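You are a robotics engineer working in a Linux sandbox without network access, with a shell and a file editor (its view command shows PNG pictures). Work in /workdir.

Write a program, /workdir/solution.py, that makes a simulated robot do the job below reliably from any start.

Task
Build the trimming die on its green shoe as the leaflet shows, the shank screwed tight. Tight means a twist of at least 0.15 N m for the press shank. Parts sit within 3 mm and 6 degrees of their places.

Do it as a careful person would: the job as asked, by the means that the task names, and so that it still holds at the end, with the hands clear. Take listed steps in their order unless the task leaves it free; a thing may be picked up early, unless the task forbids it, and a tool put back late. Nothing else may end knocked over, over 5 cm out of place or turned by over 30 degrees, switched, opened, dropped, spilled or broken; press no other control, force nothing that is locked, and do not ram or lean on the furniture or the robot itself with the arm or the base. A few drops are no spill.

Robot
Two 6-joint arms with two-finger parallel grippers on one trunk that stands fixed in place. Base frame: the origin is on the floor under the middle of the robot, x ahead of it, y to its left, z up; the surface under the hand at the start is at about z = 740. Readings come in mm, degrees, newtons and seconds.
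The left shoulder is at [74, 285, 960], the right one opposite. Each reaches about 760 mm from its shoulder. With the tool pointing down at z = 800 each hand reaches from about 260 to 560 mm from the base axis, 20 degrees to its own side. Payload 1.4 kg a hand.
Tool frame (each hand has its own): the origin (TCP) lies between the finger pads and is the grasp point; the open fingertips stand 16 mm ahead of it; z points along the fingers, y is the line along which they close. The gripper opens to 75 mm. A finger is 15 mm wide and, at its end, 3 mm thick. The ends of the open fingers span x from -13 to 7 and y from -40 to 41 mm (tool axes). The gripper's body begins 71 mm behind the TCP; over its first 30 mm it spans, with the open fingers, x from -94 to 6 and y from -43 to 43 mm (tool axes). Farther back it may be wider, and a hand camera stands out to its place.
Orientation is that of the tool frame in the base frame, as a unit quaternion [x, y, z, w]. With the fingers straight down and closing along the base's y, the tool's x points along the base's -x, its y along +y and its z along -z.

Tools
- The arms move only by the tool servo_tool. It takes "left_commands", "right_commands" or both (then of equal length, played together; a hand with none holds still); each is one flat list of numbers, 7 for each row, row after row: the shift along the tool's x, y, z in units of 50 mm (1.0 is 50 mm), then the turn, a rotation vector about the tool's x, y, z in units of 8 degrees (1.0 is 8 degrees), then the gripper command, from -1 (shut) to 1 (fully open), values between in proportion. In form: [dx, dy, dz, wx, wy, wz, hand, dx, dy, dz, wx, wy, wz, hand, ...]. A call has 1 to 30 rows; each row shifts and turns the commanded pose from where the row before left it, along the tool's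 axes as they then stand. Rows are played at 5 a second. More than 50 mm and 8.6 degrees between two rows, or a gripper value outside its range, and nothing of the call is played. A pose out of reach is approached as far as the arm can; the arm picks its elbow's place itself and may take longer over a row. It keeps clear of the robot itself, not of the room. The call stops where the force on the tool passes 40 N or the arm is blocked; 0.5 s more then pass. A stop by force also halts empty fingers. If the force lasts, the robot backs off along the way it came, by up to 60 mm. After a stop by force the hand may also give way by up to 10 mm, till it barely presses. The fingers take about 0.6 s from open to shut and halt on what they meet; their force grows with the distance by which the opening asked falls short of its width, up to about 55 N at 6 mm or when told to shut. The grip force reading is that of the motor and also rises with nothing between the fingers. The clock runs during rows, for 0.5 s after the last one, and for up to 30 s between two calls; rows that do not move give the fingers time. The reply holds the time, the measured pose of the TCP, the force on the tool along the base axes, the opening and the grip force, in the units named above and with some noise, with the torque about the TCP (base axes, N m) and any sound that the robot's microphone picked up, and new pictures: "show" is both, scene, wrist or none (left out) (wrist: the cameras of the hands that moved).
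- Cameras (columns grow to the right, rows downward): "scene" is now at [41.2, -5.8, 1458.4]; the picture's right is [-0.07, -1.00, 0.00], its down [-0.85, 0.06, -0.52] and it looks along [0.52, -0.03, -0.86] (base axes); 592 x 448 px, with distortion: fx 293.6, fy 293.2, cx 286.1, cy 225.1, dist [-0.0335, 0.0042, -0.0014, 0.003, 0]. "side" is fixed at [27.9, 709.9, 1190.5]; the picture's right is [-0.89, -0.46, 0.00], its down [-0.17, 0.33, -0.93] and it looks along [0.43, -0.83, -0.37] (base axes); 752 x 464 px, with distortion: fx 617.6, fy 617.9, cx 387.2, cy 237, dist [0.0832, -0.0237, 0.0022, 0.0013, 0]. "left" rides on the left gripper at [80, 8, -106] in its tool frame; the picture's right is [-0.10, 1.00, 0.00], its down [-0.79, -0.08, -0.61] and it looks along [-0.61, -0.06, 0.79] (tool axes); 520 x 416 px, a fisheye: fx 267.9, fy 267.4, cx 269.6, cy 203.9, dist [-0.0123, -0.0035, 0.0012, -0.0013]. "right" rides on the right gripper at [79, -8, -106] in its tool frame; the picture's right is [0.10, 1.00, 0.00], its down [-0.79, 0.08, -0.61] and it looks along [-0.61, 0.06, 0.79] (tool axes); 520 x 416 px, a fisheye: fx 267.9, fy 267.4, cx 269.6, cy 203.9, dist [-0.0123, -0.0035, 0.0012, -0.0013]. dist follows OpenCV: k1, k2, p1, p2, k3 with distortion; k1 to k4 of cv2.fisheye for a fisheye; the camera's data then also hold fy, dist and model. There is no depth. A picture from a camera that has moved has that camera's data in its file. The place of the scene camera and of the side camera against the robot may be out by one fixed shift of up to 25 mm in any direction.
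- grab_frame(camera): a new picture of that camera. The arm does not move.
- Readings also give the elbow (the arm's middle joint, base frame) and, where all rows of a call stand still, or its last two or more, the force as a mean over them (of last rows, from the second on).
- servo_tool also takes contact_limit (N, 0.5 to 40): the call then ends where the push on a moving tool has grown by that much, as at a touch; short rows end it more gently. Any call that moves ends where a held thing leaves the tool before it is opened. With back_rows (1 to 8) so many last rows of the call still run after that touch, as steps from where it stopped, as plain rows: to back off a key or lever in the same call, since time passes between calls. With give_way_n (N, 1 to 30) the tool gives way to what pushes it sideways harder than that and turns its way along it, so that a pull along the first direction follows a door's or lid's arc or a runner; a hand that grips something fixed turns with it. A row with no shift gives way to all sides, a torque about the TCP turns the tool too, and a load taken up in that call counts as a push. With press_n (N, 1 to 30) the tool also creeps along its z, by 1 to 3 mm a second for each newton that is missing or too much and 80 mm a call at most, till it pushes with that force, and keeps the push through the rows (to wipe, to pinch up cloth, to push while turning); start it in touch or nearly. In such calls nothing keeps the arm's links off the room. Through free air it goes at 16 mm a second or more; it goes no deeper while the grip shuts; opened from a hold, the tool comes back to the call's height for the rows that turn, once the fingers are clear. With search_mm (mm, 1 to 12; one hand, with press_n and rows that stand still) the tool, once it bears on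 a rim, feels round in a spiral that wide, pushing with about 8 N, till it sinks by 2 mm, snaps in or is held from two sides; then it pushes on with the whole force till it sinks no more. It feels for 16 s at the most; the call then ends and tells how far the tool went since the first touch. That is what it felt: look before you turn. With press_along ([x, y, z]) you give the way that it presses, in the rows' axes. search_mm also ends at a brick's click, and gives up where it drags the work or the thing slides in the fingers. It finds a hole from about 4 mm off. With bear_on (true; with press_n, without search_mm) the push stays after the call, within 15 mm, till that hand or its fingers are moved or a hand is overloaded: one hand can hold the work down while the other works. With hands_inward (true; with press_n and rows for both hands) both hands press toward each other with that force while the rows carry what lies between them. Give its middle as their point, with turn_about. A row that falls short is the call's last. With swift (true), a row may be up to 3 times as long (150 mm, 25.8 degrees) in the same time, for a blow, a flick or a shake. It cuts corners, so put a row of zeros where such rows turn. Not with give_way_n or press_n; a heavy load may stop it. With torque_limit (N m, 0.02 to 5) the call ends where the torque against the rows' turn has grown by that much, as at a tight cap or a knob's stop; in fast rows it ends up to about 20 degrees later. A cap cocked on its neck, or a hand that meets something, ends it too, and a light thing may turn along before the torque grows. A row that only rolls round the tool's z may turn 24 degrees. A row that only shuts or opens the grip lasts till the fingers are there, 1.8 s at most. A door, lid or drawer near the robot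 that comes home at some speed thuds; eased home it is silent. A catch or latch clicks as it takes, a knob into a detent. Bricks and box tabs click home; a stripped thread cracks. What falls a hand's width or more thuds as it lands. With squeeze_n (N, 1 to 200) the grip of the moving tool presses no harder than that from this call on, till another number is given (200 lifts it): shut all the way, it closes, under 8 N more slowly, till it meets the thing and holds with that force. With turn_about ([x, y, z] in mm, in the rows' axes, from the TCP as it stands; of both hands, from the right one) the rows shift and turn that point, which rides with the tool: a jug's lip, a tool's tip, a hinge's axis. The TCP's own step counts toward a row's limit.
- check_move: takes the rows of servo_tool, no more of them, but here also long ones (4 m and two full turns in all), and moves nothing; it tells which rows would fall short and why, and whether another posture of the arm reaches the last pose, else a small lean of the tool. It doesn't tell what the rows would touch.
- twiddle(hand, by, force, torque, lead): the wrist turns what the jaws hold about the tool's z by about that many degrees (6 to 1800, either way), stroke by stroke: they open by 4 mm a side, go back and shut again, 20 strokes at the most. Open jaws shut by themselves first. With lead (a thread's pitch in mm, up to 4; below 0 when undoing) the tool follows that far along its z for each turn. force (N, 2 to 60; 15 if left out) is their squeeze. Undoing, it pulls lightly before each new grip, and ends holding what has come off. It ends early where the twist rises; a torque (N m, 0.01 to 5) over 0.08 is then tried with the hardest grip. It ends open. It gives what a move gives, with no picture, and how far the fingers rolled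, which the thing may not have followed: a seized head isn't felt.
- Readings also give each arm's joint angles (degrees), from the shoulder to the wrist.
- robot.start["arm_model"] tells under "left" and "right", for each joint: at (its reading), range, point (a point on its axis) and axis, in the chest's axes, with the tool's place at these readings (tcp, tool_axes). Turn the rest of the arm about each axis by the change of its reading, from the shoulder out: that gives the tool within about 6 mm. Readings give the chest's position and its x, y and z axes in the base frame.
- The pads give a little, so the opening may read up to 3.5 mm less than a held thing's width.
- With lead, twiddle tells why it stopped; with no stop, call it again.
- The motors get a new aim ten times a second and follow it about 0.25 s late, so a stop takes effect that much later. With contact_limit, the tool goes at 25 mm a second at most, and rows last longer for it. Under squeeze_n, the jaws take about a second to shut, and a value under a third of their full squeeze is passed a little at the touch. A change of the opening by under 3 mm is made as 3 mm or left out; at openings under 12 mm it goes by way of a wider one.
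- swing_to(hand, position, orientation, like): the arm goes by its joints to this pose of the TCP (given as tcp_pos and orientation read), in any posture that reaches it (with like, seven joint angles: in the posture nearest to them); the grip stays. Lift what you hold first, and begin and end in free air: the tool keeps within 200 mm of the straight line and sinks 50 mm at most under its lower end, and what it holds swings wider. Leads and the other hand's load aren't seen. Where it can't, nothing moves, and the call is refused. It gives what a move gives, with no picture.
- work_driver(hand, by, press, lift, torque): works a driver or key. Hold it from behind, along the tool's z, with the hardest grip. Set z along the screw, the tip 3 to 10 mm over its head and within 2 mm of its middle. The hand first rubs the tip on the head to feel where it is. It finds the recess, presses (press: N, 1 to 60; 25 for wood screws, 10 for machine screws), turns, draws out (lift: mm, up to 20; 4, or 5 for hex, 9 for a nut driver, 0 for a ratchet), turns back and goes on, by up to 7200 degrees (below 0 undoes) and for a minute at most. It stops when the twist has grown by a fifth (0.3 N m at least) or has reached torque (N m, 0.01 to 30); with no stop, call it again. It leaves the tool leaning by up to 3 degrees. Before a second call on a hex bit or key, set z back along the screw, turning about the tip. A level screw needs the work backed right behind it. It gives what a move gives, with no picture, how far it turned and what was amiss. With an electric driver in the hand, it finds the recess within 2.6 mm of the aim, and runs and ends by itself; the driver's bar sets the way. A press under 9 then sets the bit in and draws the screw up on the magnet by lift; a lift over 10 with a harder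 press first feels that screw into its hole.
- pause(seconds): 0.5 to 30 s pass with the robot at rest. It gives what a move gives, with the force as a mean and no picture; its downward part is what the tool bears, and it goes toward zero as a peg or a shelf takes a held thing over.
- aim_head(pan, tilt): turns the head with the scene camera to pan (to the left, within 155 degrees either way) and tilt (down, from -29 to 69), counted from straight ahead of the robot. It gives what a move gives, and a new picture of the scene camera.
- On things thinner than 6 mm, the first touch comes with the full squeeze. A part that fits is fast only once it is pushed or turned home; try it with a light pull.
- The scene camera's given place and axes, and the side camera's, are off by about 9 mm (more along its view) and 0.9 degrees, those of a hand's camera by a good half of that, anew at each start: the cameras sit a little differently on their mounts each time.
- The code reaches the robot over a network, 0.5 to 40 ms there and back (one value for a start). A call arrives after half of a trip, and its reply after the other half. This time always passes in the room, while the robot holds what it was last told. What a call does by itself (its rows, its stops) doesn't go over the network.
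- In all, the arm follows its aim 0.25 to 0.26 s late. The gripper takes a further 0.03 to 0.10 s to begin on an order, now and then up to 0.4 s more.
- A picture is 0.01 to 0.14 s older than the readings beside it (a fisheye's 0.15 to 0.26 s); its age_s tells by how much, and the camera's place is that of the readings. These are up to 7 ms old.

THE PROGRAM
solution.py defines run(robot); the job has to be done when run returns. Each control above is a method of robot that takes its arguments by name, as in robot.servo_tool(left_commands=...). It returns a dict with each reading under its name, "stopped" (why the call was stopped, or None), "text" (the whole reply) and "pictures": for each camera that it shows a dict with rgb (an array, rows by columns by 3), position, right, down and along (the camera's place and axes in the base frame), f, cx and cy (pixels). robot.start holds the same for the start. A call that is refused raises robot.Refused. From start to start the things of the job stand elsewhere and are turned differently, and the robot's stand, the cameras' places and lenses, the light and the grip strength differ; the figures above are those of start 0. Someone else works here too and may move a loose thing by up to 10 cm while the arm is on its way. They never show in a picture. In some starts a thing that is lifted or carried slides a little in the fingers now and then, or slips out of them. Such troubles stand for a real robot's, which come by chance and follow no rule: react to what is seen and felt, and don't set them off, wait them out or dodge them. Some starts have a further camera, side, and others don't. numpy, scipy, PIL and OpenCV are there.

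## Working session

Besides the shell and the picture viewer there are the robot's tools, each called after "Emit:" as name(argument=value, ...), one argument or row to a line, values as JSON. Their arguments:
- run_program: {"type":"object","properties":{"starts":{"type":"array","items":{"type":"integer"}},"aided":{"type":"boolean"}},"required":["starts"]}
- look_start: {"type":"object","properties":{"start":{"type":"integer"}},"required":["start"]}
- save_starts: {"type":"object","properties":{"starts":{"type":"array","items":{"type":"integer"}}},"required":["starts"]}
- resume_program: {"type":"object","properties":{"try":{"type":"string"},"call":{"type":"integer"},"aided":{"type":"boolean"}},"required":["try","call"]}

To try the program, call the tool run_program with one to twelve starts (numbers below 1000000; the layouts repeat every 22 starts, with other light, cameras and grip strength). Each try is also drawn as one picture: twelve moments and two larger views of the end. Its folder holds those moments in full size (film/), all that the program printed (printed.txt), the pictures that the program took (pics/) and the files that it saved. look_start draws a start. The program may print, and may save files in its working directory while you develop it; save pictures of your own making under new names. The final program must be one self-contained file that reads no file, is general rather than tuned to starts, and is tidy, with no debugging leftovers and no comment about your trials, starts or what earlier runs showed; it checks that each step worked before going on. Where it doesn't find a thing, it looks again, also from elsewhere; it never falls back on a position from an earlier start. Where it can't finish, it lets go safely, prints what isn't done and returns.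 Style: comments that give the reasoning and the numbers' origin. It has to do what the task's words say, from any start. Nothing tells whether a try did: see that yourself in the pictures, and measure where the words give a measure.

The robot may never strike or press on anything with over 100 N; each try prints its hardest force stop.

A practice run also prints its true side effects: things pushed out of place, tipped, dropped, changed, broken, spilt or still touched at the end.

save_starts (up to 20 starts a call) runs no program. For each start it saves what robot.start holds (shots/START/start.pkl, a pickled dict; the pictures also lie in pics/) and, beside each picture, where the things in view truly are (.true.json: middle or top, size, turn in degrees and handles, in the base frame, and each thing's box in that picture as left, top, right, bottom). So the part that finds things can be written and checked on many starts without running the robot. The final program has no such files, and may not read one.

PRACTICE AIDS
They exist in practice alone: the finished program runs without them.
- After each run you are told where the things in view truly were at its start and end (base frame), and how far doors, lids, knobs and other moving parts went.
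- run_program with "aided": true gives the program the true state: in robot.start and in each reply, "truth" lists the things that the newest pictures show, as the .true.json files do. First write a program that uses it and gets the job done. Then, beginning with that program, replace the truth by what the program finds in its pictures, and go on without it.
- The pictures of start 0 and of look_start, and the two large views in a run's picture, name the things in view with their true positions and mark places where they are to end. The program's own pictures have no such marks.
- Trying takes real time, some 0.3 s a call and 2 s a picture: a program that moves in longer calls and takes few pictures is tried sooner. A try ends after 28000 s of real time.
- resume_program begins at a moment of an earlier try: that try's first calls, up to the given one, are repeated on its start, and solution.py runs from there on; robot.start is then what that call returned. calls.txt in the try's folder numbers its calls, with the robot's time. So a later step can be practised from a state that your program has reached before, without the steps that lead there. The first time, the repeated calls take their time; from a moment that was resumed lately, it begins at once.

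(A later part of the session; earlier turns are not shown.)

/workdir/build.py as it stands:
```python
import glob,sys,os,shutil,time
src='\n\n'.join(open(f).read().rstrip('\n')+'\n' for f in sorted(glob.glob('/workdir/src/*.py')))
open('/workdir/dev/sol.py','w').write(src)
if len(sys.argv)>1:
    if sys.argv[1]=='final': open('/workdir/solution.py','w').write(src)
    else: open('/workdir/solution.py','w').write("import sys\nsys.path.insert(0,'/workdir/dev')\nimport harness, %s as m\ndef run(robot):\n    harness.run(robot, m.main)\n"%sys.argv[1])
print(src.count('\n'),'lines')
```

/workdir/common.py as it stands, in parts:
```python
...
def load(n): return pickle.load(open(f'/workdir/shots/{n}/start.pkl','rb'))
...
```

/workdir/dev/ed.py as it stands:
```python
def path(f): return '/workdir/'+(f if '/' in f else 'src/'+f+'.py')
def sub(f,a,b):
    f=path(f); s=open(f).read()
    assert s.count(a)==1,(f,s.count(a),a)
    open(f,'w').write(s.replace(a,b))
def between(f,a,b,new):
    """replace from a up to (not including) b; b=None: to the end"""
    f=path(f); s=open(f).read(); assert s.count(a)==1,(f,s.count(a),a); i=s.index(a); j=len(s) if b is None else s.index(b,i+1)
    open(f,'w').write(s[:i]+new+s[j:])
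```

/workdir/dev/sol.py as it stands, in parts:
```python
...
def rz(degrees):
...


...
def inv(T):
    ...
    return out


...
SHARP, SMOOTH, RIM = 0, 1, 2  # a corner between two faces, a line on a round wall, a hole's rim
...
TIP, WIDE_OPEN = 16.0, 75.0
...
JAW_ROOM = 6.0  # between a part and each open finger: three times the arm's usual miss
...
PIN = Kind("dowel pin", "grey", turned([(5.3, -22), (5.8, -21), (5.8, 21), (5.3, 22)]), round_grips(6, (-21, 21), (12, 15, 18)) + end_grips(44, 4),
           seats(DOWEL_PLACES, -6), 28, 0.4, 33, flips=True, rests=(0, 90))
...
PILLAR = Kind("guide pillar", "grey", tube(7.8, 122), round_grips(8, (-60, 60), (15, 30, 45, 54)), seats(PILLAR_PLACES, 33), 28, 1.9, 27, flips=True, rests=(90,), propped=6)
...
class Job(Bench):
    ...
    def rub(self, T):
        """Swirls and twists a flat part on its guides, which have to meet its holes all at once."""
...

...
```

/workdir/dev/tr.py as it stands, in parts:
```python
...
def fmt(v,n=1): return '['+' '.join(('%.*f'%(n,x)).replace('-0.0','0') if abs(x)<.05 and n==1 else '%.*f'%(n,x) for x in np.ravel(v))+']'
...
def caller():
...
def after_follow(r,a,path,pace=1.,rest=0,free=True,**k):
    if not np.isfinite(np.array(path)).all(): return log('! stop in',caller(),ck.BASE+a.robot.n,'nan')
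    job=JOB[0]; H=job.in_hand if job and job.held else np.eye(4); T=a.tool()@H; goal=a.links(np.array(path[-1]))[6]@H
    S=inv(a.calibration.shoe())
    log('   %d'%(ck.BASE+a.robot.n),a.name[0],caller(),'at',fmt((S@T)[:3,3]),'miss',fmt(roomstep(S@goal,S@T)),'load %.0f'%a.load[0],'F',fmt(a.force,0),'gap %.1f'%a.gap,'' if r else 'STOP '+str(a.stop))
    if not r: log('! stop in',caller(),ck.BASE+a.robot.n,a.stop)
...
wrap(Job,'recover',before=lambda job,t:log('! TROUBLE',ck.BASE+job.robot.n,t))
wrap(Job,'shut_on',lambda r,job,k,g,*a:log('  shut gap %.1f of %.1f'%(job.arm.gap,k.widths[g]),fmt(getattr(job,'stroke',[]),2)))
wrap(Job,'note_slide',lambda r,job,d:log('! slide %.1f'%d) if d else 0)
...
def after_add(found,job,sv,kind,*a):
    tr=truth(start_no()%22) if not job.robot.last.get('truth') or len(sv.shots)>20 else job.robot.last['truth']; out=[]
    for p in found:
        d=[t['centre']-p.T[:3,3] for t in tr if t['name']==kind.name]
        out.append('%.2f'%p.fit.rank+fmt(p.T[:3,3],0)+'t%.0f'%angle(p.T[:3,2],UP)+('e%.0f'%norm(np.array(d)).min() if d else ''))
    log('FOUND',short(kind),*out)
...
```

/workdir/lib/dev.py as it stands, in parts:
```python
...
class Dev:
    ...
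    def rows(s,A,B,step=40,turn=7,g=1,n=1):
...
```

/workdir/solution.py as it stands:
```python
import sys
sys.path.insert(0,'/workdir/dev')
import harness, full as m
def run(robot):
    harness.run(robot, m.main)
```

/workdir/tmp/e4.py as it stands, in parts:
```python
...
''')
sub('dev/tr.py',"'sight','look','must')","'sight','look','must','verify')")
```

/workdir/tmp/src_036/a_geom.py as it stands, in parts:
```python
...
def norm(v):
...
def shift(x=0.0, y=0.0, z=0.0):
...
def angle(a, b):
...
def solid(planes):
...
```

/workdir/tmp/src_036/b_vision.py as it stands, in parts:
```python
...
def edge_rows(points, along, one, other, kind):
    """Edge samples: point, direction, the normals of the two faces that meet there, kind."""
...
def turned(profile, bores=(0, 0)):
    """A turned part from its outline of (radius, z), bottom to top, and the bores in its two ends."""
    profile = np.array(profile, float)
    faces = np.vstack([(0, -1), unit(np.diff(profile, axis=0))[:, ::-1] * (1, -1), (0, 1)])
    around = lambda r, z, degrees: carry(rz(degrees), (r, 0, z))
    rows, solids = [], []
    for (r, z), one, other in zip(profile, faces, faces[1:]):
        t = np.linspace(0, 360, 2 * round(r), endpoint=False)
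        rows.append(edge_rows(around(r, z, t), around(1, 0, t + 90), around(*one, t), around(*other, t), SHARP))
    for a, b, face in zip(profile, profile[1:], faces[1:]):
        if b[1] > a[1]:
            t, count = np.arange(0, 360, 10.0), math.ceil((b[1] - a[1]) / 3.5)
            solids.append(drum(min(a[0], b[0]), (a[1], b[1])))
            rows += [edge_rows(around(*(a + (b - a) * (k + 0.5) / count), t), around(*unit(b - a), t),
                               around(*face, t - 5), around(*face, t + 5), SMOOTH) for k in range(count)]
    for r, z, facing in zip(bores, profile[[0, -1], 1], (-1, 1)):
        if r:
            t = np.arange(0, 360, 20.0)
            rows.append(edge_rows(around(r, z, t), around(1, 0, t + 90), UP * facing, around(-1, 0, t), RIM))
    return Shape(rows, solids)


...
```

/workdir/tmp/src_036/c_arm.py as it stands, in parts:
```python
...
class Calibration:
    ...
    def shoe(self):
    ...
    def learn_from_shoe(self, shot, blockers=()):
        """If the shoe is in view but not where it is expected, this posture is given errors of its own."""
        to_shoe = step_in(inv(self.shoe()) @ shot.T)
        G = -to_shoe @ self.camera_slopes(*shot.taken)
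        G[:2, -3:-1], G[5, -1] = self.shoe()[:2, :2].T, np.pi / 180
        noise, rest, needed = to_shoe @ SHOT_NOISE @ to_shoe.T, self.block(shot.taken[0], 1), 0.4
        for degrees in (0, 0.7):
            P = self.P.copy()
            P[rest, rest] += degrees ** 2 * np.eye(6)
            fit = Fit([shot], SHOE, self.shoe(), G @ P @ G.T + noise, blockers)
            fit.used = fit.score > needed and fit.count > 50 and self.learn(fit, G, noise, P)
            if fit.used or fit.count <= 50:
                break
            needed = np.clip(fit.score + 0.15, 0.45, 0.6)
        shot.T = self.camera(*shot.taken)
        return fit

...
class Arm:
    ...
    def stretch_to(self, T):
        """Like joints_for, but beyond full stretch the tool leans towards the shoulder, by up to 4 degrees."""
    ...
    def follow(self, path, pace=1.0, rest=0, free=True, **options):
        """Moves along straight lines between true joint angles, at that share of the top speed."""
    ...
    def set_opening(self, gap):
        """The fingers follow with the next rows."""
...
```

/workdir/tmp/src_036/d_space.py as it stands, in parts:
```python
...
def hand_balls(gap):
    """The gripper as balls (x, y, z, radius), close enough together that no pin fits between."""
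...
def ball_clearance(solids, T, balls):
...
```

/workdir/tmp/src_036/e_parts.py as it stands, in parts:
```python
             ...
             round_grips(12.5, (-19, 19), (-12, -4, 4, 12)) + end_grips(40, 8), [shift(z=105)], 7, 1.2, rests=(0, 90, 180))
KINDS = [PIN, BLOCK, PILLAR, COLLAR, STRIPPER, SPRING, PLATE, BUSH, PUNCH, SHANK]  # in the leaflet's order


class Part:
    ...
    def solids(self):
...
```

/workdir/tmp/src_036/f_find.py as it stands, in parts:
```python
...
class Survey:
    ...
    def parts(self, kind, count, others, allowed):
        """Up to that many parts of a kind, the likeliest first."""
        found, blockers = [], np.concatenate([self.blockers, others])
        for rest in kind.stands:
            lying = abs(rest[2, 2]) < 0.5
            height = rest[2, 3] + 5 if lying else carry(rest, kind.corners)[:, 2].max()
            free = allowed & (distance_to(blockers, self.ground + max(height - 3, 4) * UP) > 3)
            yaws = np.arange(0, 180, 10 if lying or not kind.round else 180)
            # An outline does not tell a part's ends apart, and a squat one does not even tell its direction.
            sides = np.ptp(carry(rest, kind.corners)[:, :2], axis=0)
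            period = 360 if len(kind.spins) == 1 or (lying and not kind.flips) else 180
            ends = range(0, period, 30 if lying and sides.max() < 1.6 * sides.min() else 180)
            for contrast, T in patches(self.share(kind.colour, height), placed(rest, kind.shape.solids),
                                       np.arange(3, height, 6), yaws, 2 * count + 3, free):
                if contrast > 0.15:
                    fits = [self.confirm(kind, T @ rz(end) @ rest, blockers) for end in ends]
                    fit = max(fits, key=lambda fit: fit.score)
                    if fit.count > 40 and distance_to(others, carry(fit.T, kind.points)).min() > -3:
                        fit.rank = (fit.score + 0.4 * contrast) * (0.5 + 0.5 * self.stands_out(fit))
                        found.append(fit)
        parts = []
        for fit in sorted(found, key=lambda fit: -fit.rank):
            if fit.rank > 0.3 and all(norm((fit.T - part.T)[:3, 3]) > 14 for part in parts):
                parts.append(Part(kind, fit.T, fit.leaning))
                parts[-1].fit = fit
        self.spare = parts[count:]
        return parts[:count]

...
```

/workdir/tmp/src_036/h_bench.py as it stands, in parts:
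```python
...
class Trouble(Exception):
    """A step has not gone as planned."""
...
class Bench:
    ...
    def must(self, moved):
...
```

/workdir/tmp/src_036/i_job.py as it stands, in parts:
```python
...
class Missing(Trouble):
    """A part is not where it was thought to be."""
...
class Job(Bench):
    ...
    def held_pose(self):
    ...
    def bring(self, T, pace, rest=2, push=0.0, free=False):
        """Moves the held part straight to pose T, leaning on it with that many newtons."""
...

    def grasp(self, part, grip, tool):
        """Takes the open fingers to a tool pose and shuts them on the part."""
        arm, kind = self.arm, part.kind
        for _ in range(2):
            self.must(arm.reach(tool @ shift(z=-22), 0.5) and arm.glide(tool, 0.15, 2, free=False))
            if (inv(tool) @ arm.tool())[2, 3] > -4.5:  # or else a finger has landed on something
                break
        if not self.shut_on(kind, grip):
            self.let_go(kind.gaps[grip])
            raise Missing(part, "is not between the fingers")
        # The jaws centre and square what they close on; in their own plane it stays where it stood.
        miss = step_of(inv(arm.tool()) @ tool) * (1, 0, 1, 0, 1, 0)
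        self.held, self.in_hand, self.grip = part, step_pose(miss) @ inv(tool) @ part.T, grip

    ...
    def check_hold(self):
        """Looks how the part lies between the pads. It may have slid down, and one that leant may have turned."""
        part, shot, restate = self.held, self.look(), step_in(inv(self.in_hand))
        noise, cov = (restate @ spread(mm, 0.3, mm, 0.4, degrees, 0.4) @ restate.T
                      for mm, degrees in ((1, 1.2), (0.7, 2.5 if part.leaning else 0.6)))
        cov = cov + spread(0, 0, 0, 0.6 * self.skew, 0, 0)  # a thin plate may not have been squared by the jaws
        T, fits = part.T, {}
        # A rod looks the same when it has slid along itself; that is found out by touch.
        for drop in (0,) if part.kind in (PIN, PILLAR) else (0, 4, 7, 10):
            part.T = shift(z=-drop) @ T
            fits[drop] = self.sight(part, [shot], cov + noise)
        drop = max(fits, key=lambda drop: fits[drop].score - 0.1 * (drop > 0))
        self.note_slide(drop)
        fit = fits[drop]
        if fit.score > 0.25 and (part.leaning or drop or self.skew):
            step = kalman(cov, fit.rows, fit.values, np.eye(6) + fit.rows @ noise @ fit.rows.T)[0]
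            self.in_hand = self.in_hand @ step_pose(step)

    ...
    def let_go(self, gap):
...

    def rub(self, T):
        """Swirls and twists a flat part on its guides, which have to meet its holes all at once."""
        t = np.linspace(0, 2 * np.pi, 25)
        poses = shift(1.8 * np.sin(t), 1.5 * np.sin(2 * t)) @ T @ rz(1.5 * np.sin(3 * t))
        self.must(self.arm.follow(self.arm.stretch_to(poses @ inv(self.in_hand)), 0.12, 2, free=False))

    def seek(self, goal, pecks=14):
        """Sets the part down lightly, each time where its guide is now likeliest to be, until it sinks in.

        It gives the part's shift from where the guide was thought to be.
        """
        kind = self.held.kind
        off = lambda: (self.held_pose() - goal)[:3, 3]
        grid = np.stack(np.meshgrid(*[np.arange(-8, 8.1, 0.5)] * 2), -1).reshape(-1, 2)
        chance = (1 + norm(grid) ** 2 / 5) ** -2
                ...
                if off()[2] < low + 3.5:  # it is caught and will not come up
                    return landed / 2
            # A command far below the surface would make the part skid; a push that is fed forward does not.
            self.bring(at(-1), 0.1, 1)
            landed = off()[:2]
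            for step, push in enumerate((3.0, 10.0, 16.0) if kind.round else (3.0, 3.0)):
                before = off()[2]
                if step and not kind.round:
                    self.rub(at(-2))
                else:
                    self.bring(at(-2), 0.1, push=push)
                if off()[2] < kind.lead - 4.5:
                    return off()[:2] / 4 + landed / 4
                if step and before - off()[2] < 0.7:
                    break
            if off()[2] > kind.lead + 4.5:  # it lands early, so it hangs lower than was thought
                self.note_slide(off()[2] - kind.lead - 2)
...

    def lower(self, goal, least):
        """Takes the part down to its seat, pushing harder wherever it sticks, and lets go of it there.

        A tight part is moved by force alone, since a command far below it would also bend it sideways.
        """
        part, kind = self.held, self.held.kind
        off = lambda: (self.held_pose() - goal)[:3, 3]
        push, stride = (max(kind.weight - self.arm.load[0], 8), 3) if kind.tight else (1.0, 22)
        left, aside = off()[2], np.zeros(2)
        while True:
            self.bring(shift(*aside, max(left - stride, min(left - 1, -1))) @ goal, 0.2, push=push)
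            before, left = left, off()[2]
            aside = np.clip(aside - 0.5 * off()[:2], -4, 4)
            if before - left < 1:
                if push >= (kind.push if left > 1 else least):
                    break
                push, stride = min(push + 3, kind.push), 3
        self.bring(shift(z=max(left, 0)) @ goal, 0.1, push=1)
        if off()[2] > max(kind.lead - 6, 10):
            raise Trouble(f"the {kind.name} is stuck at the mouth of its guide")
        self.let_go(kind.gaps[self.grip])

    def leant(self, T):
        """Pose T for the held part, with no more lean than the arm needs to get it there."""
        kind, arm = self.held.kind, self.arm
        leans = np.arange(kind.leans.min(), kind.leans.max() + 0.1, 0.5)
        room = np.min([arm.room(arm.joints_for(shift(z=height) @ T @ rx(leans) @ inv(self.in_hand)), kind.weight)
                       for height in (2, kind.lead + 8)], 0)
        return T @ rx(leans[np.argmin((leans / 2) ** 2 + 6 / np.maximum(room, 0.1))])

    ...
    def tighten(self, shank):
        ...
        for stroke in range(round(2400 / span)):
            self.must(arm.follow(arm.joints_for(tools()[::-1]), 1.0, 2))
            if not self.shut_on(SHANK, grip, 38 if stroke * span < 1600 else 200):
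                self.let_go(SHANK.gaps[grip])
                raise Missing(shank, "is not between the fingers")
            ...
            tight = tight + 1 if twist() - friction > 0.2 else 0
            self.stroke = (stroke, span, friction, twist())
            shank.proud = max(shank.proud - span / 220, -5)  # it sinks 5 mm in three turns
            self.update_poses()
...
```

```bash
cd /workdir && for d in runs/03[4-6]_start*; do echo -n "$(basename $d):$(grep -c ' rub at' $d/log.txt) "; done; echo; cat > tmp/e1.py <<'EOF'
import sys; sys.path.insert(0,'/workdir/dev')
from ed import *
sub('b_vision',"""        rows.append(edge_rows(around(r, z, t), around(1, 0, t + 90), around(*one, t), around(*other, t), SHARP))
""","""        kind = SMOOTH if angle(one, other) < 45 else SHARP  # a blunt ring shows only where it is outline
        rows.append(edge_rows(around(r, z, t), around(1, 0, t + 90), around(*one, t), around(*other, t), kind))
""")
sub('c_arm','''"""If the shoe is in view but not where it is expected, this posture is given errors of its own."""''',
 '''"""If the shoe is close by but not where it is expected, this posture is given errors of its own."""''')
sub('c_arm',"""            if fit.used or fit.count <= 50:
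""","""            if fit.used or fit.count <= 50 or norm((shot.T - self.shoe())[:3, 3]) > 300:
""")
between('i_job','    def rub(self, T):','    def seek(','''    def rub(self, T, mm):
        """Swirls the held part out to that radius and back on what it has landed on.

        It is twisted as well, since the holes of a flat part have to meet their guides all at once.
        """
        t = np.linspace(0, np.pi, 49)
        radius = mm * np.sin(t)
        poses = shift(radius * np.cos(6 * t), radius * np.sin(6 * t)) @ T @ rz(1.5 * np.sin(8 * t))
        self.must(self.arm.follow(self.arm.stretch_to(poses @ inv(self.in_hand)), 0.125, 2, free=False))

''')
sub('i_job','self.rub(at(-2))','self.rub(at(-2), 2.0)')
between('i_job','    def lower(self, goal, least):','    def leant(','''    def press(self, goal, least):
        """Takes the held part down to its seat, pushing harder wherever it sticks and with least newtons at the end.

        A rod is moved by force alone, since a command far below it would also bend it sideways. Other
        parts may land on a second rim on the way, as a bush does on its plate, and are rubbed off that.
        """
        kind = self.held.kind
        off = lambda: (self.held_pose() - goal)[:3, 3]
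        if kind in RODS:
            push, stride, swirls = max(kind.weight - self.arm.load[0], 8), 3, []
        else:
            push, stride, swirls = 1.0, 22, [4.5, 2.5]
        left, aside = off()[2], np.zeros(2)
        while True:
            self.bring(shift(*aside, max(left - stride, min(left - 1, -1))) @ goal, 0.2, push=push)
            before, left = left, off()[2]
            aside = np.clip(aside - 0.5 * off()[:2], -4, 4)
            if before - left >= 1:
                continue
            if left > 5.5 and push > 3 and swirls:
                self.rub(shift(z=left - 2) @ goal, swirls.pop())
                left, aside = off()[2], np.zeros(2)
            elif push < (kind.push if left > 1 else least):
                push, stride = min(push + 3, kind.push), 3
            else:
                return

    def lower(self, goal, least):
        """Takes the held part from the mouth of its guide to its seat, and lets go of it there."""
        kind = self.held.kind
        left = lambda: (self.held_pose() - goal)[2, 3]
        with suppress(Stopped):  # a part that slips home all at once stops the arm; a look at it will tell
            self.press(goal, least)
        self.bring(shift(z=max(left(), 0)) @ goal, 0.1, push=1)
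        if left() > max(kind.lead - 6, 10):
            raise Trouble(f"the {kind.name} is stuck at the mouth of its guide")
        self.let_go(kind.gaps[self.grip])

''')
sub('i_job','if part.kind in (PIN, PILLAR) else','if part.kind in RODS else')
sub('e_parts',"""# in the leaflet's order
""","""# in the leaflet's order
RODS = (PIN, PILLAR)
""")
sub('i_job',"""        arm, kind = self.arm, part.kind
        for _ in range(2):
""","""        arm, kind = self.arm, part.kind
        # The fingers open wider than planned where the neighbours leave room for that.
        room = lambda gap: ball_clearance(self.solids(part), tool @ shift(z=[0, -22]), hand_balls(gap)).min()
        gap = max(np.minimum(kind.gaps[grip] + (0, 4, 8), WIDE_OPEN), key=lambda gap: min(room(gap), JAW_ROOM) + gap / 20)
        arm.set_opening(gap)
        for _ in range(2):
""")
sub('i_job',"""            self.let_go(kind.gaps[grip])
            raise Missing(part, "is not between the fingers")
        # The jaws""","""            self.let_go(gap)
            raise Missing(part, "is not between the fingers")
        # The jaws""")
sub('i_job',"""            self.stroke = (stroke, span, friction, twist())
""","")
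sub('f_find',"""                parts[-1].fit = fit
        self.spare = parts[count:]
""","")
sub('dev/tr.py',"out.append('%.2f'%p.fit.rank+fmt","out.append(fmt")
sub('dev/tr.py',",fmt(getattr(job,'stroke',[]),2)))","))")
sub('dev/tr.py',"'gap %.1f'%a.gap,''","'gap %.1f'%a.gap,'tz %.2f'%a.reply[a.name+'_torque'][2] if caller()=='tighten' else '',''")
EOF
python3 tmp/e1.py && python3 build.py
```

```text
034_start0:2 034_start16:9 034_start2:1 034_start20:1 034_start3:1 034_start5:3 035_start1:1 035_start15:0 035_start16:7 035_start17:4 035_start19:0 035_start2:6 036_start10:1 036_start15:2 036_start18:1 036_start19:1 036_start2:7 036_start21:1 
2254 lines
```

```bash
cd /workdir && cat > tmp/e2.py <<'EOF'
import sys; sys.path.insert(0,'/workdir/dev')
from ed import *
between('i_job','        # The fingers open wider than planned','        arm.set_opening(gap)\n        for _ in','''        gap = self.widest_gap(part, grip, tool)
''')
sub('i_job','''    def grasp(self, part, grip, tool):''','''    def widest_gap(self, part, grip, tool):
        """The fingers open wider than planned where that takes them no nearer to anything else."""
        def worth(gap):
            balls, way = hand_balls(gap), tool @ shift(z=[0, -22])
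            return gap / 20 + sum(min(ball_clearance(solid[None], way, balls).min(), JAW_ROOM) for solid in self.solids(part))

        return max(np.minimum(part.kind.gaps[grip] + (0, 4, 8), WIDE_OPEN), key=worth)

    def grasp(self, part, grip, tool):''')
EOF
python3 tmp/e2.py && python3 build.py final && python3 -c "
import solution as s, numpy as np
print(s.PIN.gaps[0]+(0,4,8))
" && cat dev/ck.py | head -60
```

```text
2260 lines
[24. 28. 32.]
"""Checkpoints for resume_program, and logging helpers."""
from tw import *
import io
SEATS={id(s):('seat',k.name,i) for k in KINDS for i,s in enumerate(k.seats)}
class Pk(pickle.Pickler):
    def persistent_id(s,o): return 'robot' if isinstance(o,(Rec,Replay)) else ('kind',o.name) if isinstance(o,Kind) else SEATS.get(id(o))
class Un(pickle.Unpickler):
    def persistent_load(s,i): return s.robot if i=='robot' else NAMES[i[1]] if i[0]=='kind' else NAMES[i[1]].seats[i[2]]
BASE=0
def save(job,tag=''):
    n=BASE+job.robot.n; os.makedirs('ck',exist_ok=True)
    for a in job.arms: a.reply=strip(a.reply)
    for p in job.parts: p.__dict__.pop('fit',None)
    Pk(open('ck/%03d_%.1f.pkl'%(n,job.robot.last['clock']),'wb')).dump(job); log('== checkpoint',n,tag,'t=%.0f'%job.robot.last['clock'])
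def restore(robot,file=None):
    global BASE
    if file is None:
        if robot.start.get('clock',0)==0: return None
        folder,BASE=open('/workdir/dev/resume.txt').read().split(); BASE=int(BASE); file=glob.glob('/workdir/runs/%s/ck/%03d_*'%(folder,BASE))[0]
    u=Un(open(file,'rb')); u.robot=robot; return u.load()
def start_no(): return int(os.getcwd().split('start')[1].split('_')[0])
def deg(T): d=step_of(T); return np.r_[d[:3],np.degrees(d[3:])]
NPIC=[0]
def overlay(shot,items,tag=''):
    im=cv2.resize(np.ascontiguousarray((255*(shot.rgb[:,:,::-1]/255.)**.75).astype(np.uint8)),None,fx=2,fy=2,interpolation=cv2.INTER_CUBIC)
    for shape,T,bl,col in items:
        for u in Sight(shot,shape,T,bl).uv: cv2.circle(im,tuple(np.round(u*2+.5).astype(int)),1,col,-1)
    cv2.putText(im,tag,(5,25),0,.8,(0,0,255),2); os.makedirs('ov',exist_ok=True); NPIC[0]+=1; cv2.imwrite('ov/%03d.jpg'%NPIC[0],im); return NPIC[0]
```

Emit:
run_program(
  starts=[1000,1001],
)

```text
start 1000: the program ran to its end; ended at 1333 s after 666 calls; force stops 0; side effects: none; picture: runs/037_start1000/film.png
truly, at the start (base frame, mm): die shoe middle [480.0, 80.0, 768.0], turned -90.0 degrees; dowel pin middle [592.0, -160.0, 762.0], turned -161.0 degrees; dowel pin middle [508.0, -71.0, 774.0], turned -16.0 degrees; dowel pin middle [620.0, -192.0, 762.0], turned 76.0 degrees; dowel pin middle [330.0, -54.0, 774.0], turned -26.0 degrees; die block middle [308.0, 370.0, 761.0], turned 167.0 degrees; guide pillar middle [546.0, -135.0, 819.0], turned -90.0 degrees; stop collar middle [417.0, -66.0, 764.0], turned -27.0 degrees; die spring middle [426.0, -245.0, 766.0], turned 11.0 degrees; guide bush middle [362.0, -318.0, 761.0], turned -55.0 degrees; die block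 middle [379.0, 149.0, 761.0], turned -100.0 degrees; guide pillar middle [546.0, -235.0, 819.0], turned -90.0 degrees; stop collar middle [348.0, -249.0, 764.0], turned -179.0 degrees; die spring middle [459.0, -319.0, 766.0], turned 89.0 degrees; guide bush middle [279.0, 158.0, 749.0], turned 139.0 degrees; stripper plate middle [435.0, 340.0, 764.0], turned -90.0 degrees
truly, at the end (base frame, mm): die shoe middle [481.0, 80.0, 768.0], turned -90.0 degrees; dowel pin middle [505.0, 118.0, 778.0], turned -101.0 degrees; dowel pin middle [456.0, 42.0, 778.0], turned -45.0 degrees; dowel pin middle [506.0, 42.0, 778.0], turned 121.0 degrees; dowel pin middle [455.0, 118.0, 778.0], turned 176.0 degrees; die block middle [461.0, 80.0, 793.0], turned -89.0 degrees; guide pillar middle [480.0, 156.0, 817.0], turned -112.0 degrees; stop collar middle [480.0, 156.0, 796.0], turned -142.0 degrees; die spring middle [480.0, 156.0, 830.0], turned 3.0 degrees; guide bush middle [480.0, 4.0, 854.0], turned 13.0 degrees; die block middle [501.0, 80.0, 793.0], turned 90.0 degrees; guide pillar middle [480.0, 4.0, 817.0], turned -67.0 degrees; stop collar middle [480.0, 4.0, 796.0], turned 137.0 degrees; die spring middle [480.0, 3.0, 830.0], turned 135.0 degrees; guide bush middle [479.0, 156.0, 854.0], turned 13.0 degrees; stripper plate middle [480.0, 79.0, 812.0], turned 90.0 degrees
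The die is built and its shank is tight.

start 1001: the program ran to its end; ended at 1344 s after 677 calls; force stops 0; side effects: none; picture: runs/037_start1001/film.png
truly, at the start (base frame, mm): die shoe middle [473.0, 59.0, 768.0], turned 99.0 degrees; dowel pin middle [569.0, -28.0, 774.0], turned -45.0 degrees; dowel pin middle [263.0, -197.0, 762.0], turned 37.0 degrees; dowel pin middle [376.0, -348.0, 774.0], turned -125.0 degrees; dowel pin middle [313.0, -311.0, 774.0], turned 99.0 degrees; die block middle [337.0, 301.0, 761.0], turned 93.0 degrees; guide pillar middle [546.0, -185.0, 819.0], turned -90.0 degrees; stop collar middle [604.0, -247.0, 752.0], turned 52.0 degrees; die spring middle [364.0, -403.0, 754.0], turned -81.0 degrees; guide bush middle [280.0, 44.0, 749.0], turned 76.0 degrees; die block middle [361.0, 95.0, 761.0], turned 101.0 degrees; guide pillar middle [546.0, -285.0, 819.0], turned -90.0 degrees; stop collar middle [287.0, -235.0, 752.0], turned 78.0 degrees; die spring middle [353.0, -203.0, 766.0], turned -115.0 degrees; guide bush middle [271.0, 116.0, 749.0], turned 170.0 degrees; stripper plate middle [435.0, 290.0, 764.0], turned -90.0 degrees
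truly, at the end (base frame, mm): die shoe middle [473.0, 59.0, 768.0], turned 99.0 degrees; dowel pin middle [492.0, 101.0, 779.0], turned -63.0 degrees; dowel pin middle [442.0, 93.0, 778.0], turned 78.0 degrees; dowel pin middle [504.0, 26.0, 778.0], turned -96.0 degrees; dowel pin middle [454.0, 17.0, 778.0], turned -24.0 degrees; die block middle [454.0, 56.0, 793.0], turned -81.0 degrees; guide pillar middle [461.0, 134.0, 817.0], turned -17.0 degrees; stop collar middle [461.0, 134.0, 796.0], turned 38.0 degrees; die spring middle [484.0, -16.0, 830.0], turned 27.0 degrees; guide bush middle [484.0, -16.0, 854.0], turned 160.0 degrees; die block middle [493.0, 62.0, 793.0], turned 100.0 degrees; guide pillar middle [484.0, -16.0, 817.0], turned -58.0 degrees; stop collar middle [484.0, -16.0, 796.0], turned 35.0 degrees; die spring middle [461.0, 135.0, 830.0], turned -110.0 degrees; guide bush middle [460.0, 134.0, 854.0], turned -136.0 degrees; stripper plate middle [473.0, 59.0, 812.0], turned -81.0 degrees
The die is built and its shank is tight.
```

View /workdir/runs/037_start1000/film.png

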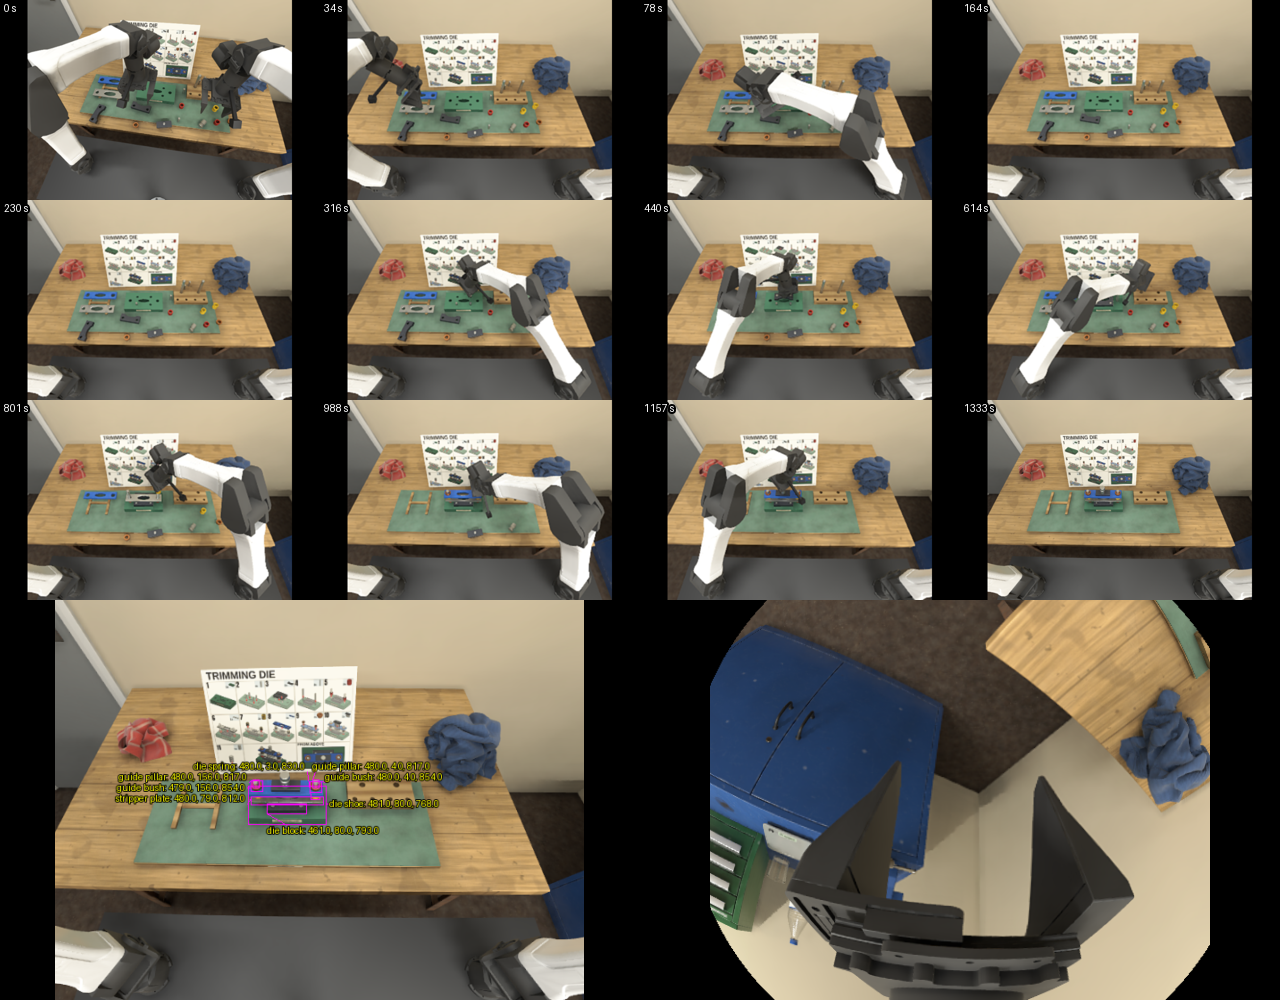

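```bash
cd /workdir; ls runs/037_start1000 runs/037_start1000/film; ls runs/037_start1000/pics | tail -8; tail -5 runs/037_start1000/calls.txt | cut -c1-300
```

```text
runs/037_start1000:
calls.txt
film
film.png
pics
printed.txt
solution.py

runs/037_start1000/film:
00_0s.png
01_34s.png
02_78s.png
03_164s.png
04_230s.png
05_316s.png
06_440s.png
07_614s.png
08_801s.png
09_988s.png
10_1157s.png
11_1333s.png
705_left.json
705_left.png
708_left.json
708_left.png
720_left.json
720_left.png
722_left.json
722_left.png
662 1320.2 s servo_tool
663 1320.3 s grab_frame
664 1326.6 s servo_tool
665 1326.6 s grab_frame
666 1332.8 s servo_tool
```

```bash
cd /workdir && cat > dev/last.py <<'EOF'
"""last two hand pictures of each run -> tmp/a.png"""
import sys,glob,cv2,numpy as np,os
tiles=[]
for a in sys.argv[1:]:
  for d in sorted(glob.glob('/workdir/runs/'+a+'*')):
    f=sorted(glob.glob(d+'/pics/*.png'),key=lambda p:int(os.path.basename(p).split('_')[0]))[-2:]
    for p in f:
        im=cv2.imread(p)[0:210,130:410]; im=(255*(im/255.)**.75).astype(np.uint8); im=cv2.resize(im,(400,300),interpolation=cv2.INTER_CUBIC)
        cv2.putText(im,d.split('start')[-1],(5,20),0,.6,(0,0,255),2); tiles.append(im)
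while len(tiles)%4: tiles.append(tiles[0]*0)
cv2.imwrite('/workdir/tmp/a.png',np.vstack([np.hstack(tiles[i:i+4]) for i in range(0,len(tiles),4)]))
EOF
python3 dev/last.py 037
```

```text
(no output)
```

View /workdir/tmp/a.png

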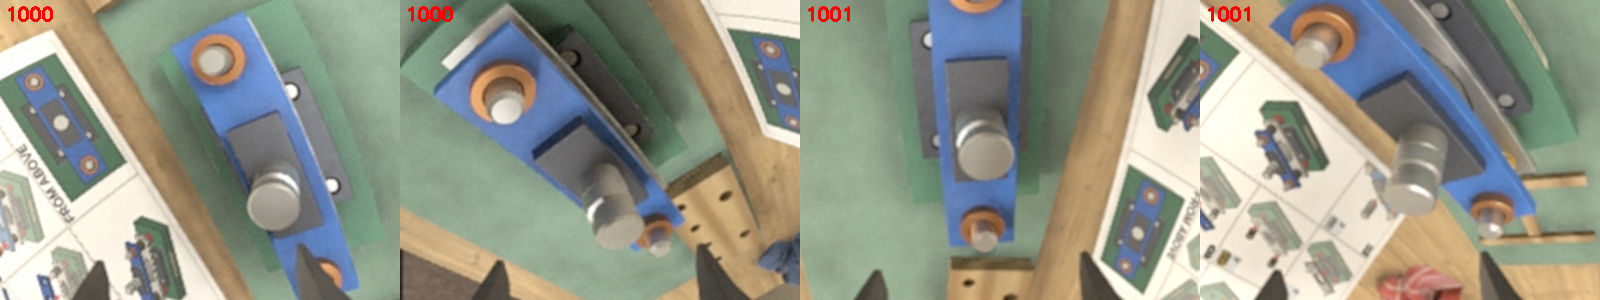

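```bash
cd /workdir && cp solution.py tmp/solution_037.py && python3 build.py full && cat dev/until.txt && df -h /workdir | tail -1
```

```text
2260 lines

/dev/vda        252G  4.8G   77G   6% /
```

Emit:
run_program(
  starts=[1002,1003,1004,1005,1006,1007],
  aided=true,
)

```text
start 1002: the program ran to its end; ended at 1247 s after 645 calls; force stops 0; side effects: none; picture: runs/038_start1002/film.png
truly, at the start (base frame, mm): die shoe middle [530.0, 30.0, 768.0], turned -90.0 degrees; dowel pin middle [447.0, -110.0, 774.0], turned -33.0 degrees; dowel pin middle [604.0, -383.0, 762.0], turned -18.0 degrees; dowel pin middle [570.0, -110.0, 774.0], turned 177.0 degrees; dowel pin middle [328.0, -318.0, 762.0], turned -26.0 degrees; die block middle [334.0, 83.0, 756.0], turned -72.0 degrees; guide pillar middle [596.0, -185.0, 819.0], turned -90.0 degrees; stop collar middle [522.0, -109.0, 764.0], turned 57.0 degrees; die spring middle [551.0, -400.0, 754.0], turned 174.0 degrees; guide bush middle [320.0, -7.0, 749.0], turned 155.0 degrees; die block middle [365.0, 408.0, 761.0], turned -71.0 degrees; guide pillar middle [596.0, -285.0, 819.0], turned -90.0 degrees; stop collar middle [362.0, -138.0, 764.0], turned -98.0 degrees; die spring middle [428.0, -325.0, 766.0], turned 110.0 degrees; guide bush middle [382.0, -351.0, 761.0], turned -93.0 degrees; stripper plate middle [485.0, 290.0, 764.0], turned -90.0 degrees
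truly, at the end (base frame, mm): die shoe middle [531.0, 30.0, 768.0], turned -90.0 degrees; dowel pin middle [505.0, -8.0, 778.0], turned -32.0 degrees; dowel pin middle [556.0, 68.0, 778.0], turned 47.0 degrees; dowel pin middle [506.0, 68.0, 778.0], turned 148.0 degrees; dowel pin middle [555.0, -8.0, 778.0], turned -64.0 degrees; die block middle [511.0, 30.0, 793.0], turned -91.0 degrees; guide pillar middle [531.0, 107.0, 817.0], turned -46.0 degrees; stop collar middle [531.0, 107.0, 796.0], turned -12.0 degrees; die spring middle [531.0, 107.0, 830.0], turned -175.0 degrees; guide bush middle [531.0, 107.0, 854.0], turned -134.0 degrees; die block middle [550.0, 30.0, 793.0], turned 90.0 degrees; guide pillar middle [530.0, -45.0, 817.0], turned -90.0 degrees; stop collar middle [530.0, -46.0, 796.0], turned 51.0 degrees; die spring middle [531.0, -45.0, 830.0], turned 106.0 degrees; guide bush middle [530.0, -46.0, 854.0], turned -123.0 degrees; stripper plate middle [530.0, 30.0, 812.0], turned -90.0 degrees
done
calls 645 clock 1247.2 cpu 53 MB 337

start 1003: the program ran to its end; ended at 1236 s after 639 calls; force stops 0; side effects: none; picture: runs/038_start1003/film.png
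truly, at the start (base frame, mm): die shoe middle [480.0, 30.0, 768.0], turned -90.0 degrees; dowel pin middle [386.0, -122.0, 774.0], turned 107.0 degrees; dowel pin middle [277.0, -265.0, 762.0], turned -36.0 degrees; dowel pin middle [272.0, -343.0, 762.0], turned 178.0 degrees; dowel pin middle [394.0, 11.0, 774.0], turned 74.0 degrees; die block middle [316.0, 392.0, 761.0], turned -95.0 degrees; guide pillar middle [546.0, -185.0, 819.0], turned -90.0 degrees; stop collar middle [273.0, -308.0, 752.0], turned 78.0 degrees; die spring middle [352.0, -71.0, 766.0], turned -12.0 degrees; guide bush middle [310.0, 0.0, 761.0], turned -16.0 degrees; die block middle [310.0, 229.0, 761.0], turned -29.0 degrees; guide pillar middle [546.0, -285.0, 819.0], turned -90.0 degrees; stop collar middle [443.0, -274.0, 764.0], turned -144.0 degrees; die spring middle [337.0, -391.0, 754.0], turned 35.0 degrees; guide bush middle [430.0, -345.0, 761.0], turned -105.0 degrees; stripper plate middle [435.0, 290.0, 764.0], turned -90.0 degrees
truly, at the end (base frame, mm): die shoe middle [480.0, 30.0, 768.0], turned -90.0 degrees; dowel pin middle [505.0, 68.0, 778.0], turned 105.0 degrees; dowel pin middle [505.0, -8.0, 778.0], turned -90.0 degrees; dowel pin middle [455.0, -8.0, 778.0], turned -156.0 degrees; dowel pin middle [455.0, 68.0, 778.0], turned 84.0 degrees; die block middle [500.0, 30.0, 793.0], turned 90.0 degrees; guide pillar middle [480.0, 106.0, 817.0], turned -70.0 degrees; stop collar middle [480.0, -46.0, 796.0], turned 110.0 degrees; die spring middle [480.0, 107.0, 830.0], turned 21.0 degrees; guide bush middle [480.0, 106.0, 855.0], turned 64.0 degrees; die block middle [460.0, 30.0, 793.0], turned -91.0 degrees; guide pillar middle [480.0, -46.0, 817.0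], turned -40.0 degrees; stop collar middle [480.0, 106.0, 796.0], turned -25.0 degrees; die spring middle [481.0, -46.0, 830.0], turned -172.0 degrees; guide bush middle [480.0, -46.0, 854.0], turned -111.0 degrees; stripper plate middle [480.0, 30.0, 812.0], turned -90.0 degrees
done
calls 639 clock 1236.0 cpu 58 MB 349

start 1004: the program ran to its end; ended at 1358 s after 701 calls; force stops 0; side effects: none; picture: runs/038_start1004/film.png
truly, at the start (base frame, mm): die shoe middle [483.0, 63.0, 768.0], turned 83.0 degrees; dowel pin middle [262.0, 93.0, 762.0], turned 78.0 degrees; dowel pin middle [430.0, -220.0, 774.0], turned -96.0 degrees; dowel pin middle [362.0, -300.0, 774.0], turned 115.0 degrees; dowel pin middle [258.0, -213.0, 762.0], turned 65.0 degrees; die block middle [301.0, 398.0, 761.0], turned -148.0 degrees; guide pillar middle [549.0, -124.0, 819.0], turned -89.0 degrees; stop collar middle [290.0, 45.0, 752.0], turned -143.0 degrees; die spring middle [415.0, -293.0, 766.0], turned 43.0 degrees; guide bush middle [426.0, -168.0, 761.0], turned -96.0 degrees; die block middle [338.0, 253.0, 761.0], turned -57.0 degrees; guide pillar middle [550.0, -224.0, 819.0], turned -89.0 degrees; stop collar middle [367.0, 159.0, 764.0], turned 81.0 degrees; die spring middle [266.0, -151.0, 754.0], turned 47.0 degrees; guide bush middle [352.0, -184.0, 761.0], turned -52.0 degrees; stripper plate middle [433.0, 349.0, 764.0], turned -89.0 degrees
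truly, at the end (base frame, mm): die shoe middle [484.0, 63.0, 768.0], turned 83.0 degrees; dowel pin middle [464.0, 104.0, 778.0], turned 119.0 degrees; dowel pin middle [503.0, 22.0, 778.0], turned -79.0 degrees; dowel pin middle [454.0, 29.0, 778.0], turned 139.0 degrees; dowel pin middle [513.0, 98.0, 778.0], turned 159.0 degrees; die block middle [464.0, 66.0, 793.0], turned -98.0 degrees; guide pillar middle [494.0, 138.0, 817.0], turned -30.0 degrees; stop collar middle [474.0, -12.0, 796.0], turned -143.0 degrees; die spring middle [474.0, -13.0, 830.0], turned 141.0 degrees; guide bush middle [475.0, -13.0, 854.0], turned -45.0 degrees; die block middle [503.0, 61.0, 793.0], turned 82.0 degrees; guide pillar middle [474.0, -13.0, 817.0], turned -69.0 degrees; stop collar middle [494.0, 138.0, 796.0], turned 92.0 degrees; die spring middle [493.0, 138.0, 830.0], turned 113.0 degrees; guide bush middle [494.0, 138.0, 854.0], turned -25.0 degrees; stripper plate middle [484.0, 63.0, 812.0], turned 82.0 degrees
done
calls 701 clock 1358.5 cpu 57 MB 344

start 1005: the program ran to its end; ended at 1407 s after 733 calls; force stops 0; side effects: none; picture: runs/038_start1005/film.png
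truly, at the start (base frame, mm): die shoe middle [480.0, -70.0, 768.0], turned -90.0 degrees; dowel pin middle [428.0, -291.0, 774.0], turned -167.0 degrees; dowel pin middle [576.0, -493.0, 746.0], turned 6.0 degrees; dowel pin middle [322.0, -163.0, 774.0], turned -2.0 degrees; dowel pin middle [607.0, -358.0, 762.0], turned -46.0 degrees; die block middle [327.0, 247.0, 761.0], turned -162.0 degrees; guide pillar middle [546.0, -285.0, 819.0], turned -90.0 degrees; stop collar middle [279.0, -96.0, 752.0], turned 107.0 degrees; die spring middle [613.0, -312.0, 754.0], turned -82.0 degrees; guide bush middle [274.0, -362.0, 749.0], turned 69.0 degrees; die block middle [421.0, 335.0, 759.0], turned -180.0 degrees; guide pillar middle [546.0, -385.0, 819.0], turned -90.0 degrees; stop collar middle [393.0, 29.0, 764.0], turned 134.0 degrees; die spring middle [472.0, -496.0, 753.0], turned -174.0 degrees; guide bush middle [359.0, -378.0, 761.0], turned 67.0 degrees; stripper plate middle [435.0, 190.0, 764.0], turned -90.0 degrees
truly, at the end (base frame, mm): die shoe middle [480.0, -70.0, 768.0], turned -90.0 degrees; dowel pin middle [455.0, -32.0, 778.0], turned -118.0 degrees; dowel pin middle [505.0, -32.0, 778.0], turned -24.0 degrees; dowel pin middle [455.0, -108.0, 778.0], turned 173.0 degrees; dowel pin middle [505.0, -108.0, 778.0], turned 0.0 degrees; die block middle [460.0, -70.0, 793.0], turned -91.0 degrees; guide pillar middle [480.0, -147.0, 817.0], turned -88.0 degrees; stop collar middle [479.0, -146.0, 796.0], turned 36.0 degrees; die spring middle [479.0, -147.0, 830.0], turned -96.0 degrees; guide bush middle [480.0, 5.0, 854.0], turned 166.0 degrees; die block middle [500.0, -70.0, 793.0], turned 90.0 degrees; guide pillar middle [480.0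, 5.0, 817.0], turned -29.0 degrees; stop collar middle [480.0, 6.0, 796.0], turned -1.0 degrees; die spring middle [480.0, 6.0, 830.0], turned -86.0 degrees; guide bush middle [479.0, -147.0, 855.0], turned 150.0 degrees; stripper plate middle [479.0, -70.0, 812.0], turned -90.0 degrees
done
calls 733 clock 1406.5 cpu 59 MB 359

start 1006: the program ran to its end; ended at 1612 s after 860 calls; force stops 0; side effects: none; picture: runs/038_start1006/film.png
truly, at the start (base frame, mm): die shoe middle [580.0, -70.0, 768.0], turned -90.0 degrees; dowel pin middle [382.0, -396.0, 762.0], turned 145.0 degrees; dowel pin middle [370.0, -279.0, 762.0], turned 166.0 degrees; dowel pin middle [739.0, -363.0, 762.0], turned -96.0 degrees; dowel pin middle [481.0, -214.0, 774.0], turned 147.0 degrees; die block middle [450.0, 260.0, 761.0], turned -90.0 degrees; guide pillar middle [646.0, -285.0, 819.0], turned -90.0 degrees; stop collar middle [431.0, -324.0, 764.0], turned -114.0 degrees; die spring middle [418.0, -142.0, 766.0], turned -177.0 degrees; guide bush middle [663.0, -101.0, 761.0], turned 179.0 degrees; die block middle [415.0, 32.0, 761.0], turned -169.0 degrees; guide pillar middle [646.0, -385.0, 819.0], turned -90.0 degrees; stop collar middle [413.0, -435.0, 764.0], turned -150.0 degrees; die spring middle [699.0, -320.0, 754.0], turned 145.0 degrees; guide bush middle [503.0, -410.0, 761.0], turned 106.0 degrees; stripper plate middle [535.0, 190.0, 764.0], turned -90.0 degrees
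truly, at the end (base frame, mm): die shoe middle [580.0, -70.0, 768.0], turned -90.0 degrees; dowel pin middle [555.0, -32.0, 778.0], turned -22.0 degrees; dowel pin middle [555.0, -108.0, 778.0], turned 163.0 degrees; dowel pin middle [605.0, -32.0, 778.0], turned -128.0 degrees; dowel pin middle [605.0, -108.0, 778.0], turned 166.0 degrees; die block middle [560.0, -70.0, 793.0], turned -90.0 degrees; guide pillar middle [580.0, -146.0, 817.0], turned -90.0 degrees; stop collar middle [580.0, 6.0, 796.0], turned 5.0 degrees; die spring middle [579.0, -147.0, 830.0], turned 133.0 degrees; guide bush middle [579.0, 6.0, 854.0], turned 151.0 degrees; die block middle [600.0, -70.0, 793.0], turned 90.0 degrees; guide pillar middle [580.0, 6.0, 817.0], turned -112.0 degrees; stop collar middle [579.0, -146.0, 796.0], turned -143.0 degrees; die spring middle [580.0, 5.0, 830.0], turned 173.0 degrees; guide bush middle [580.0, -146.0, 854.0], turned 81.0 degrees; stripper plate middle [579.0, -70.0, 812.0], turned 90.0 degrees
done
calls 860 clock 1612.1 cpu 69 MB 535

start 1007: the program ran to its end; ended at 1299 s after 659 calls; force stops 0; side effects: none; picture: runs/038_start1007/film.png
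truly, at the start (base frame, mm): die shoe middle [530.0, -20.0, 768.0], turned -90.0 degrees; dowel pin middle [305.0, 29.0, 762.0], turned 47.0 degrees; dowel pin middle [488.0, -328.0, 758.0], turned -95.0 degrees; dowel pin middle [387.0, -109.0, 774.0], turned 8.0 degrees; dowel pin middle [443.0, -121.0, 774.0], turned -44.0 degrees; die block middle [381.0, 310.0, 761.0], turned 111.0 degrees; guide pillar middle [596.0, -235.0, 819.0], turned -90.0 degrees; stop collar middle [365.0, -198.0, 764.0], turned -125.0 degrees; die spring middle [323.0, -115.0, 754.0], turned -16.0 degrees; guide bush middle [371.0, -390.0, 761.0], turned 156.0 degrees; die block middle [343.0, 182.0, 758.0], turned 68.0 degrees; guide pillar middle [596.0, -335.0, 819.0], turned -90.0 degrees; stop collar middle [574.0, -155.0, 764.0], turned 156.0 degrees; die spring middle [478.0, -307.0, 766.0], turned -27.0 degrees; guide bush middle [687.0, -303.0, 749.0], turned -86.0 degrees; stripper plate middle [485.0, 240.0, 764.0], turned -90.0 degrees
truly, at the end (base frame, mm): die shoe middle [530.0, -20.0, 768.0], turned -90.0 degrees; dowel pin middle [505.0, 18.0, 778.0], turned 111.0 degrees; dowel pin middle [555.0, 18.0, 778.0], turned 139.0 degrees; dowel pin middle [505.0, -58.0, 778.0], turned -170.0 degrees; dowel pin middle [555.0, -58.0, 778.0], turned -56.0 degrees; die block middle [511.0, -20.0, 793.0], turned -90.0 degrees; guide pillar middle [530.0, 56.0, 817.0], turned -38.0 degrees; stop collar middle [530.0, -96.0, 796.0], turned 81.0 degrees; die spring middle [529.0, 56.0, 830.0], turned 39.0 degrees; guide bush middle [529.0, -96.0, 854.0], turned 137.0 degrees; die block middle [550.0, -20.0, 793.0], turned 90.0 degrees; guide pillar middle [530.0, -96.0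, 817.0], turned -62.0 degrees; stop collar middle [530.0, 56.0, 796.0], turned -177.0 degrees; die spring middle [530.0, -96.0, 830.0], turned -14.0 degrees; guide bush middle [530.0, 56.0, 855.0], turned -134.0 degrees; stripper plate middle [530.0, -20.0, 812.0], turned -90.0 degrees
done
calls 659 clock 1298.6 cpu 59 MB 385
```

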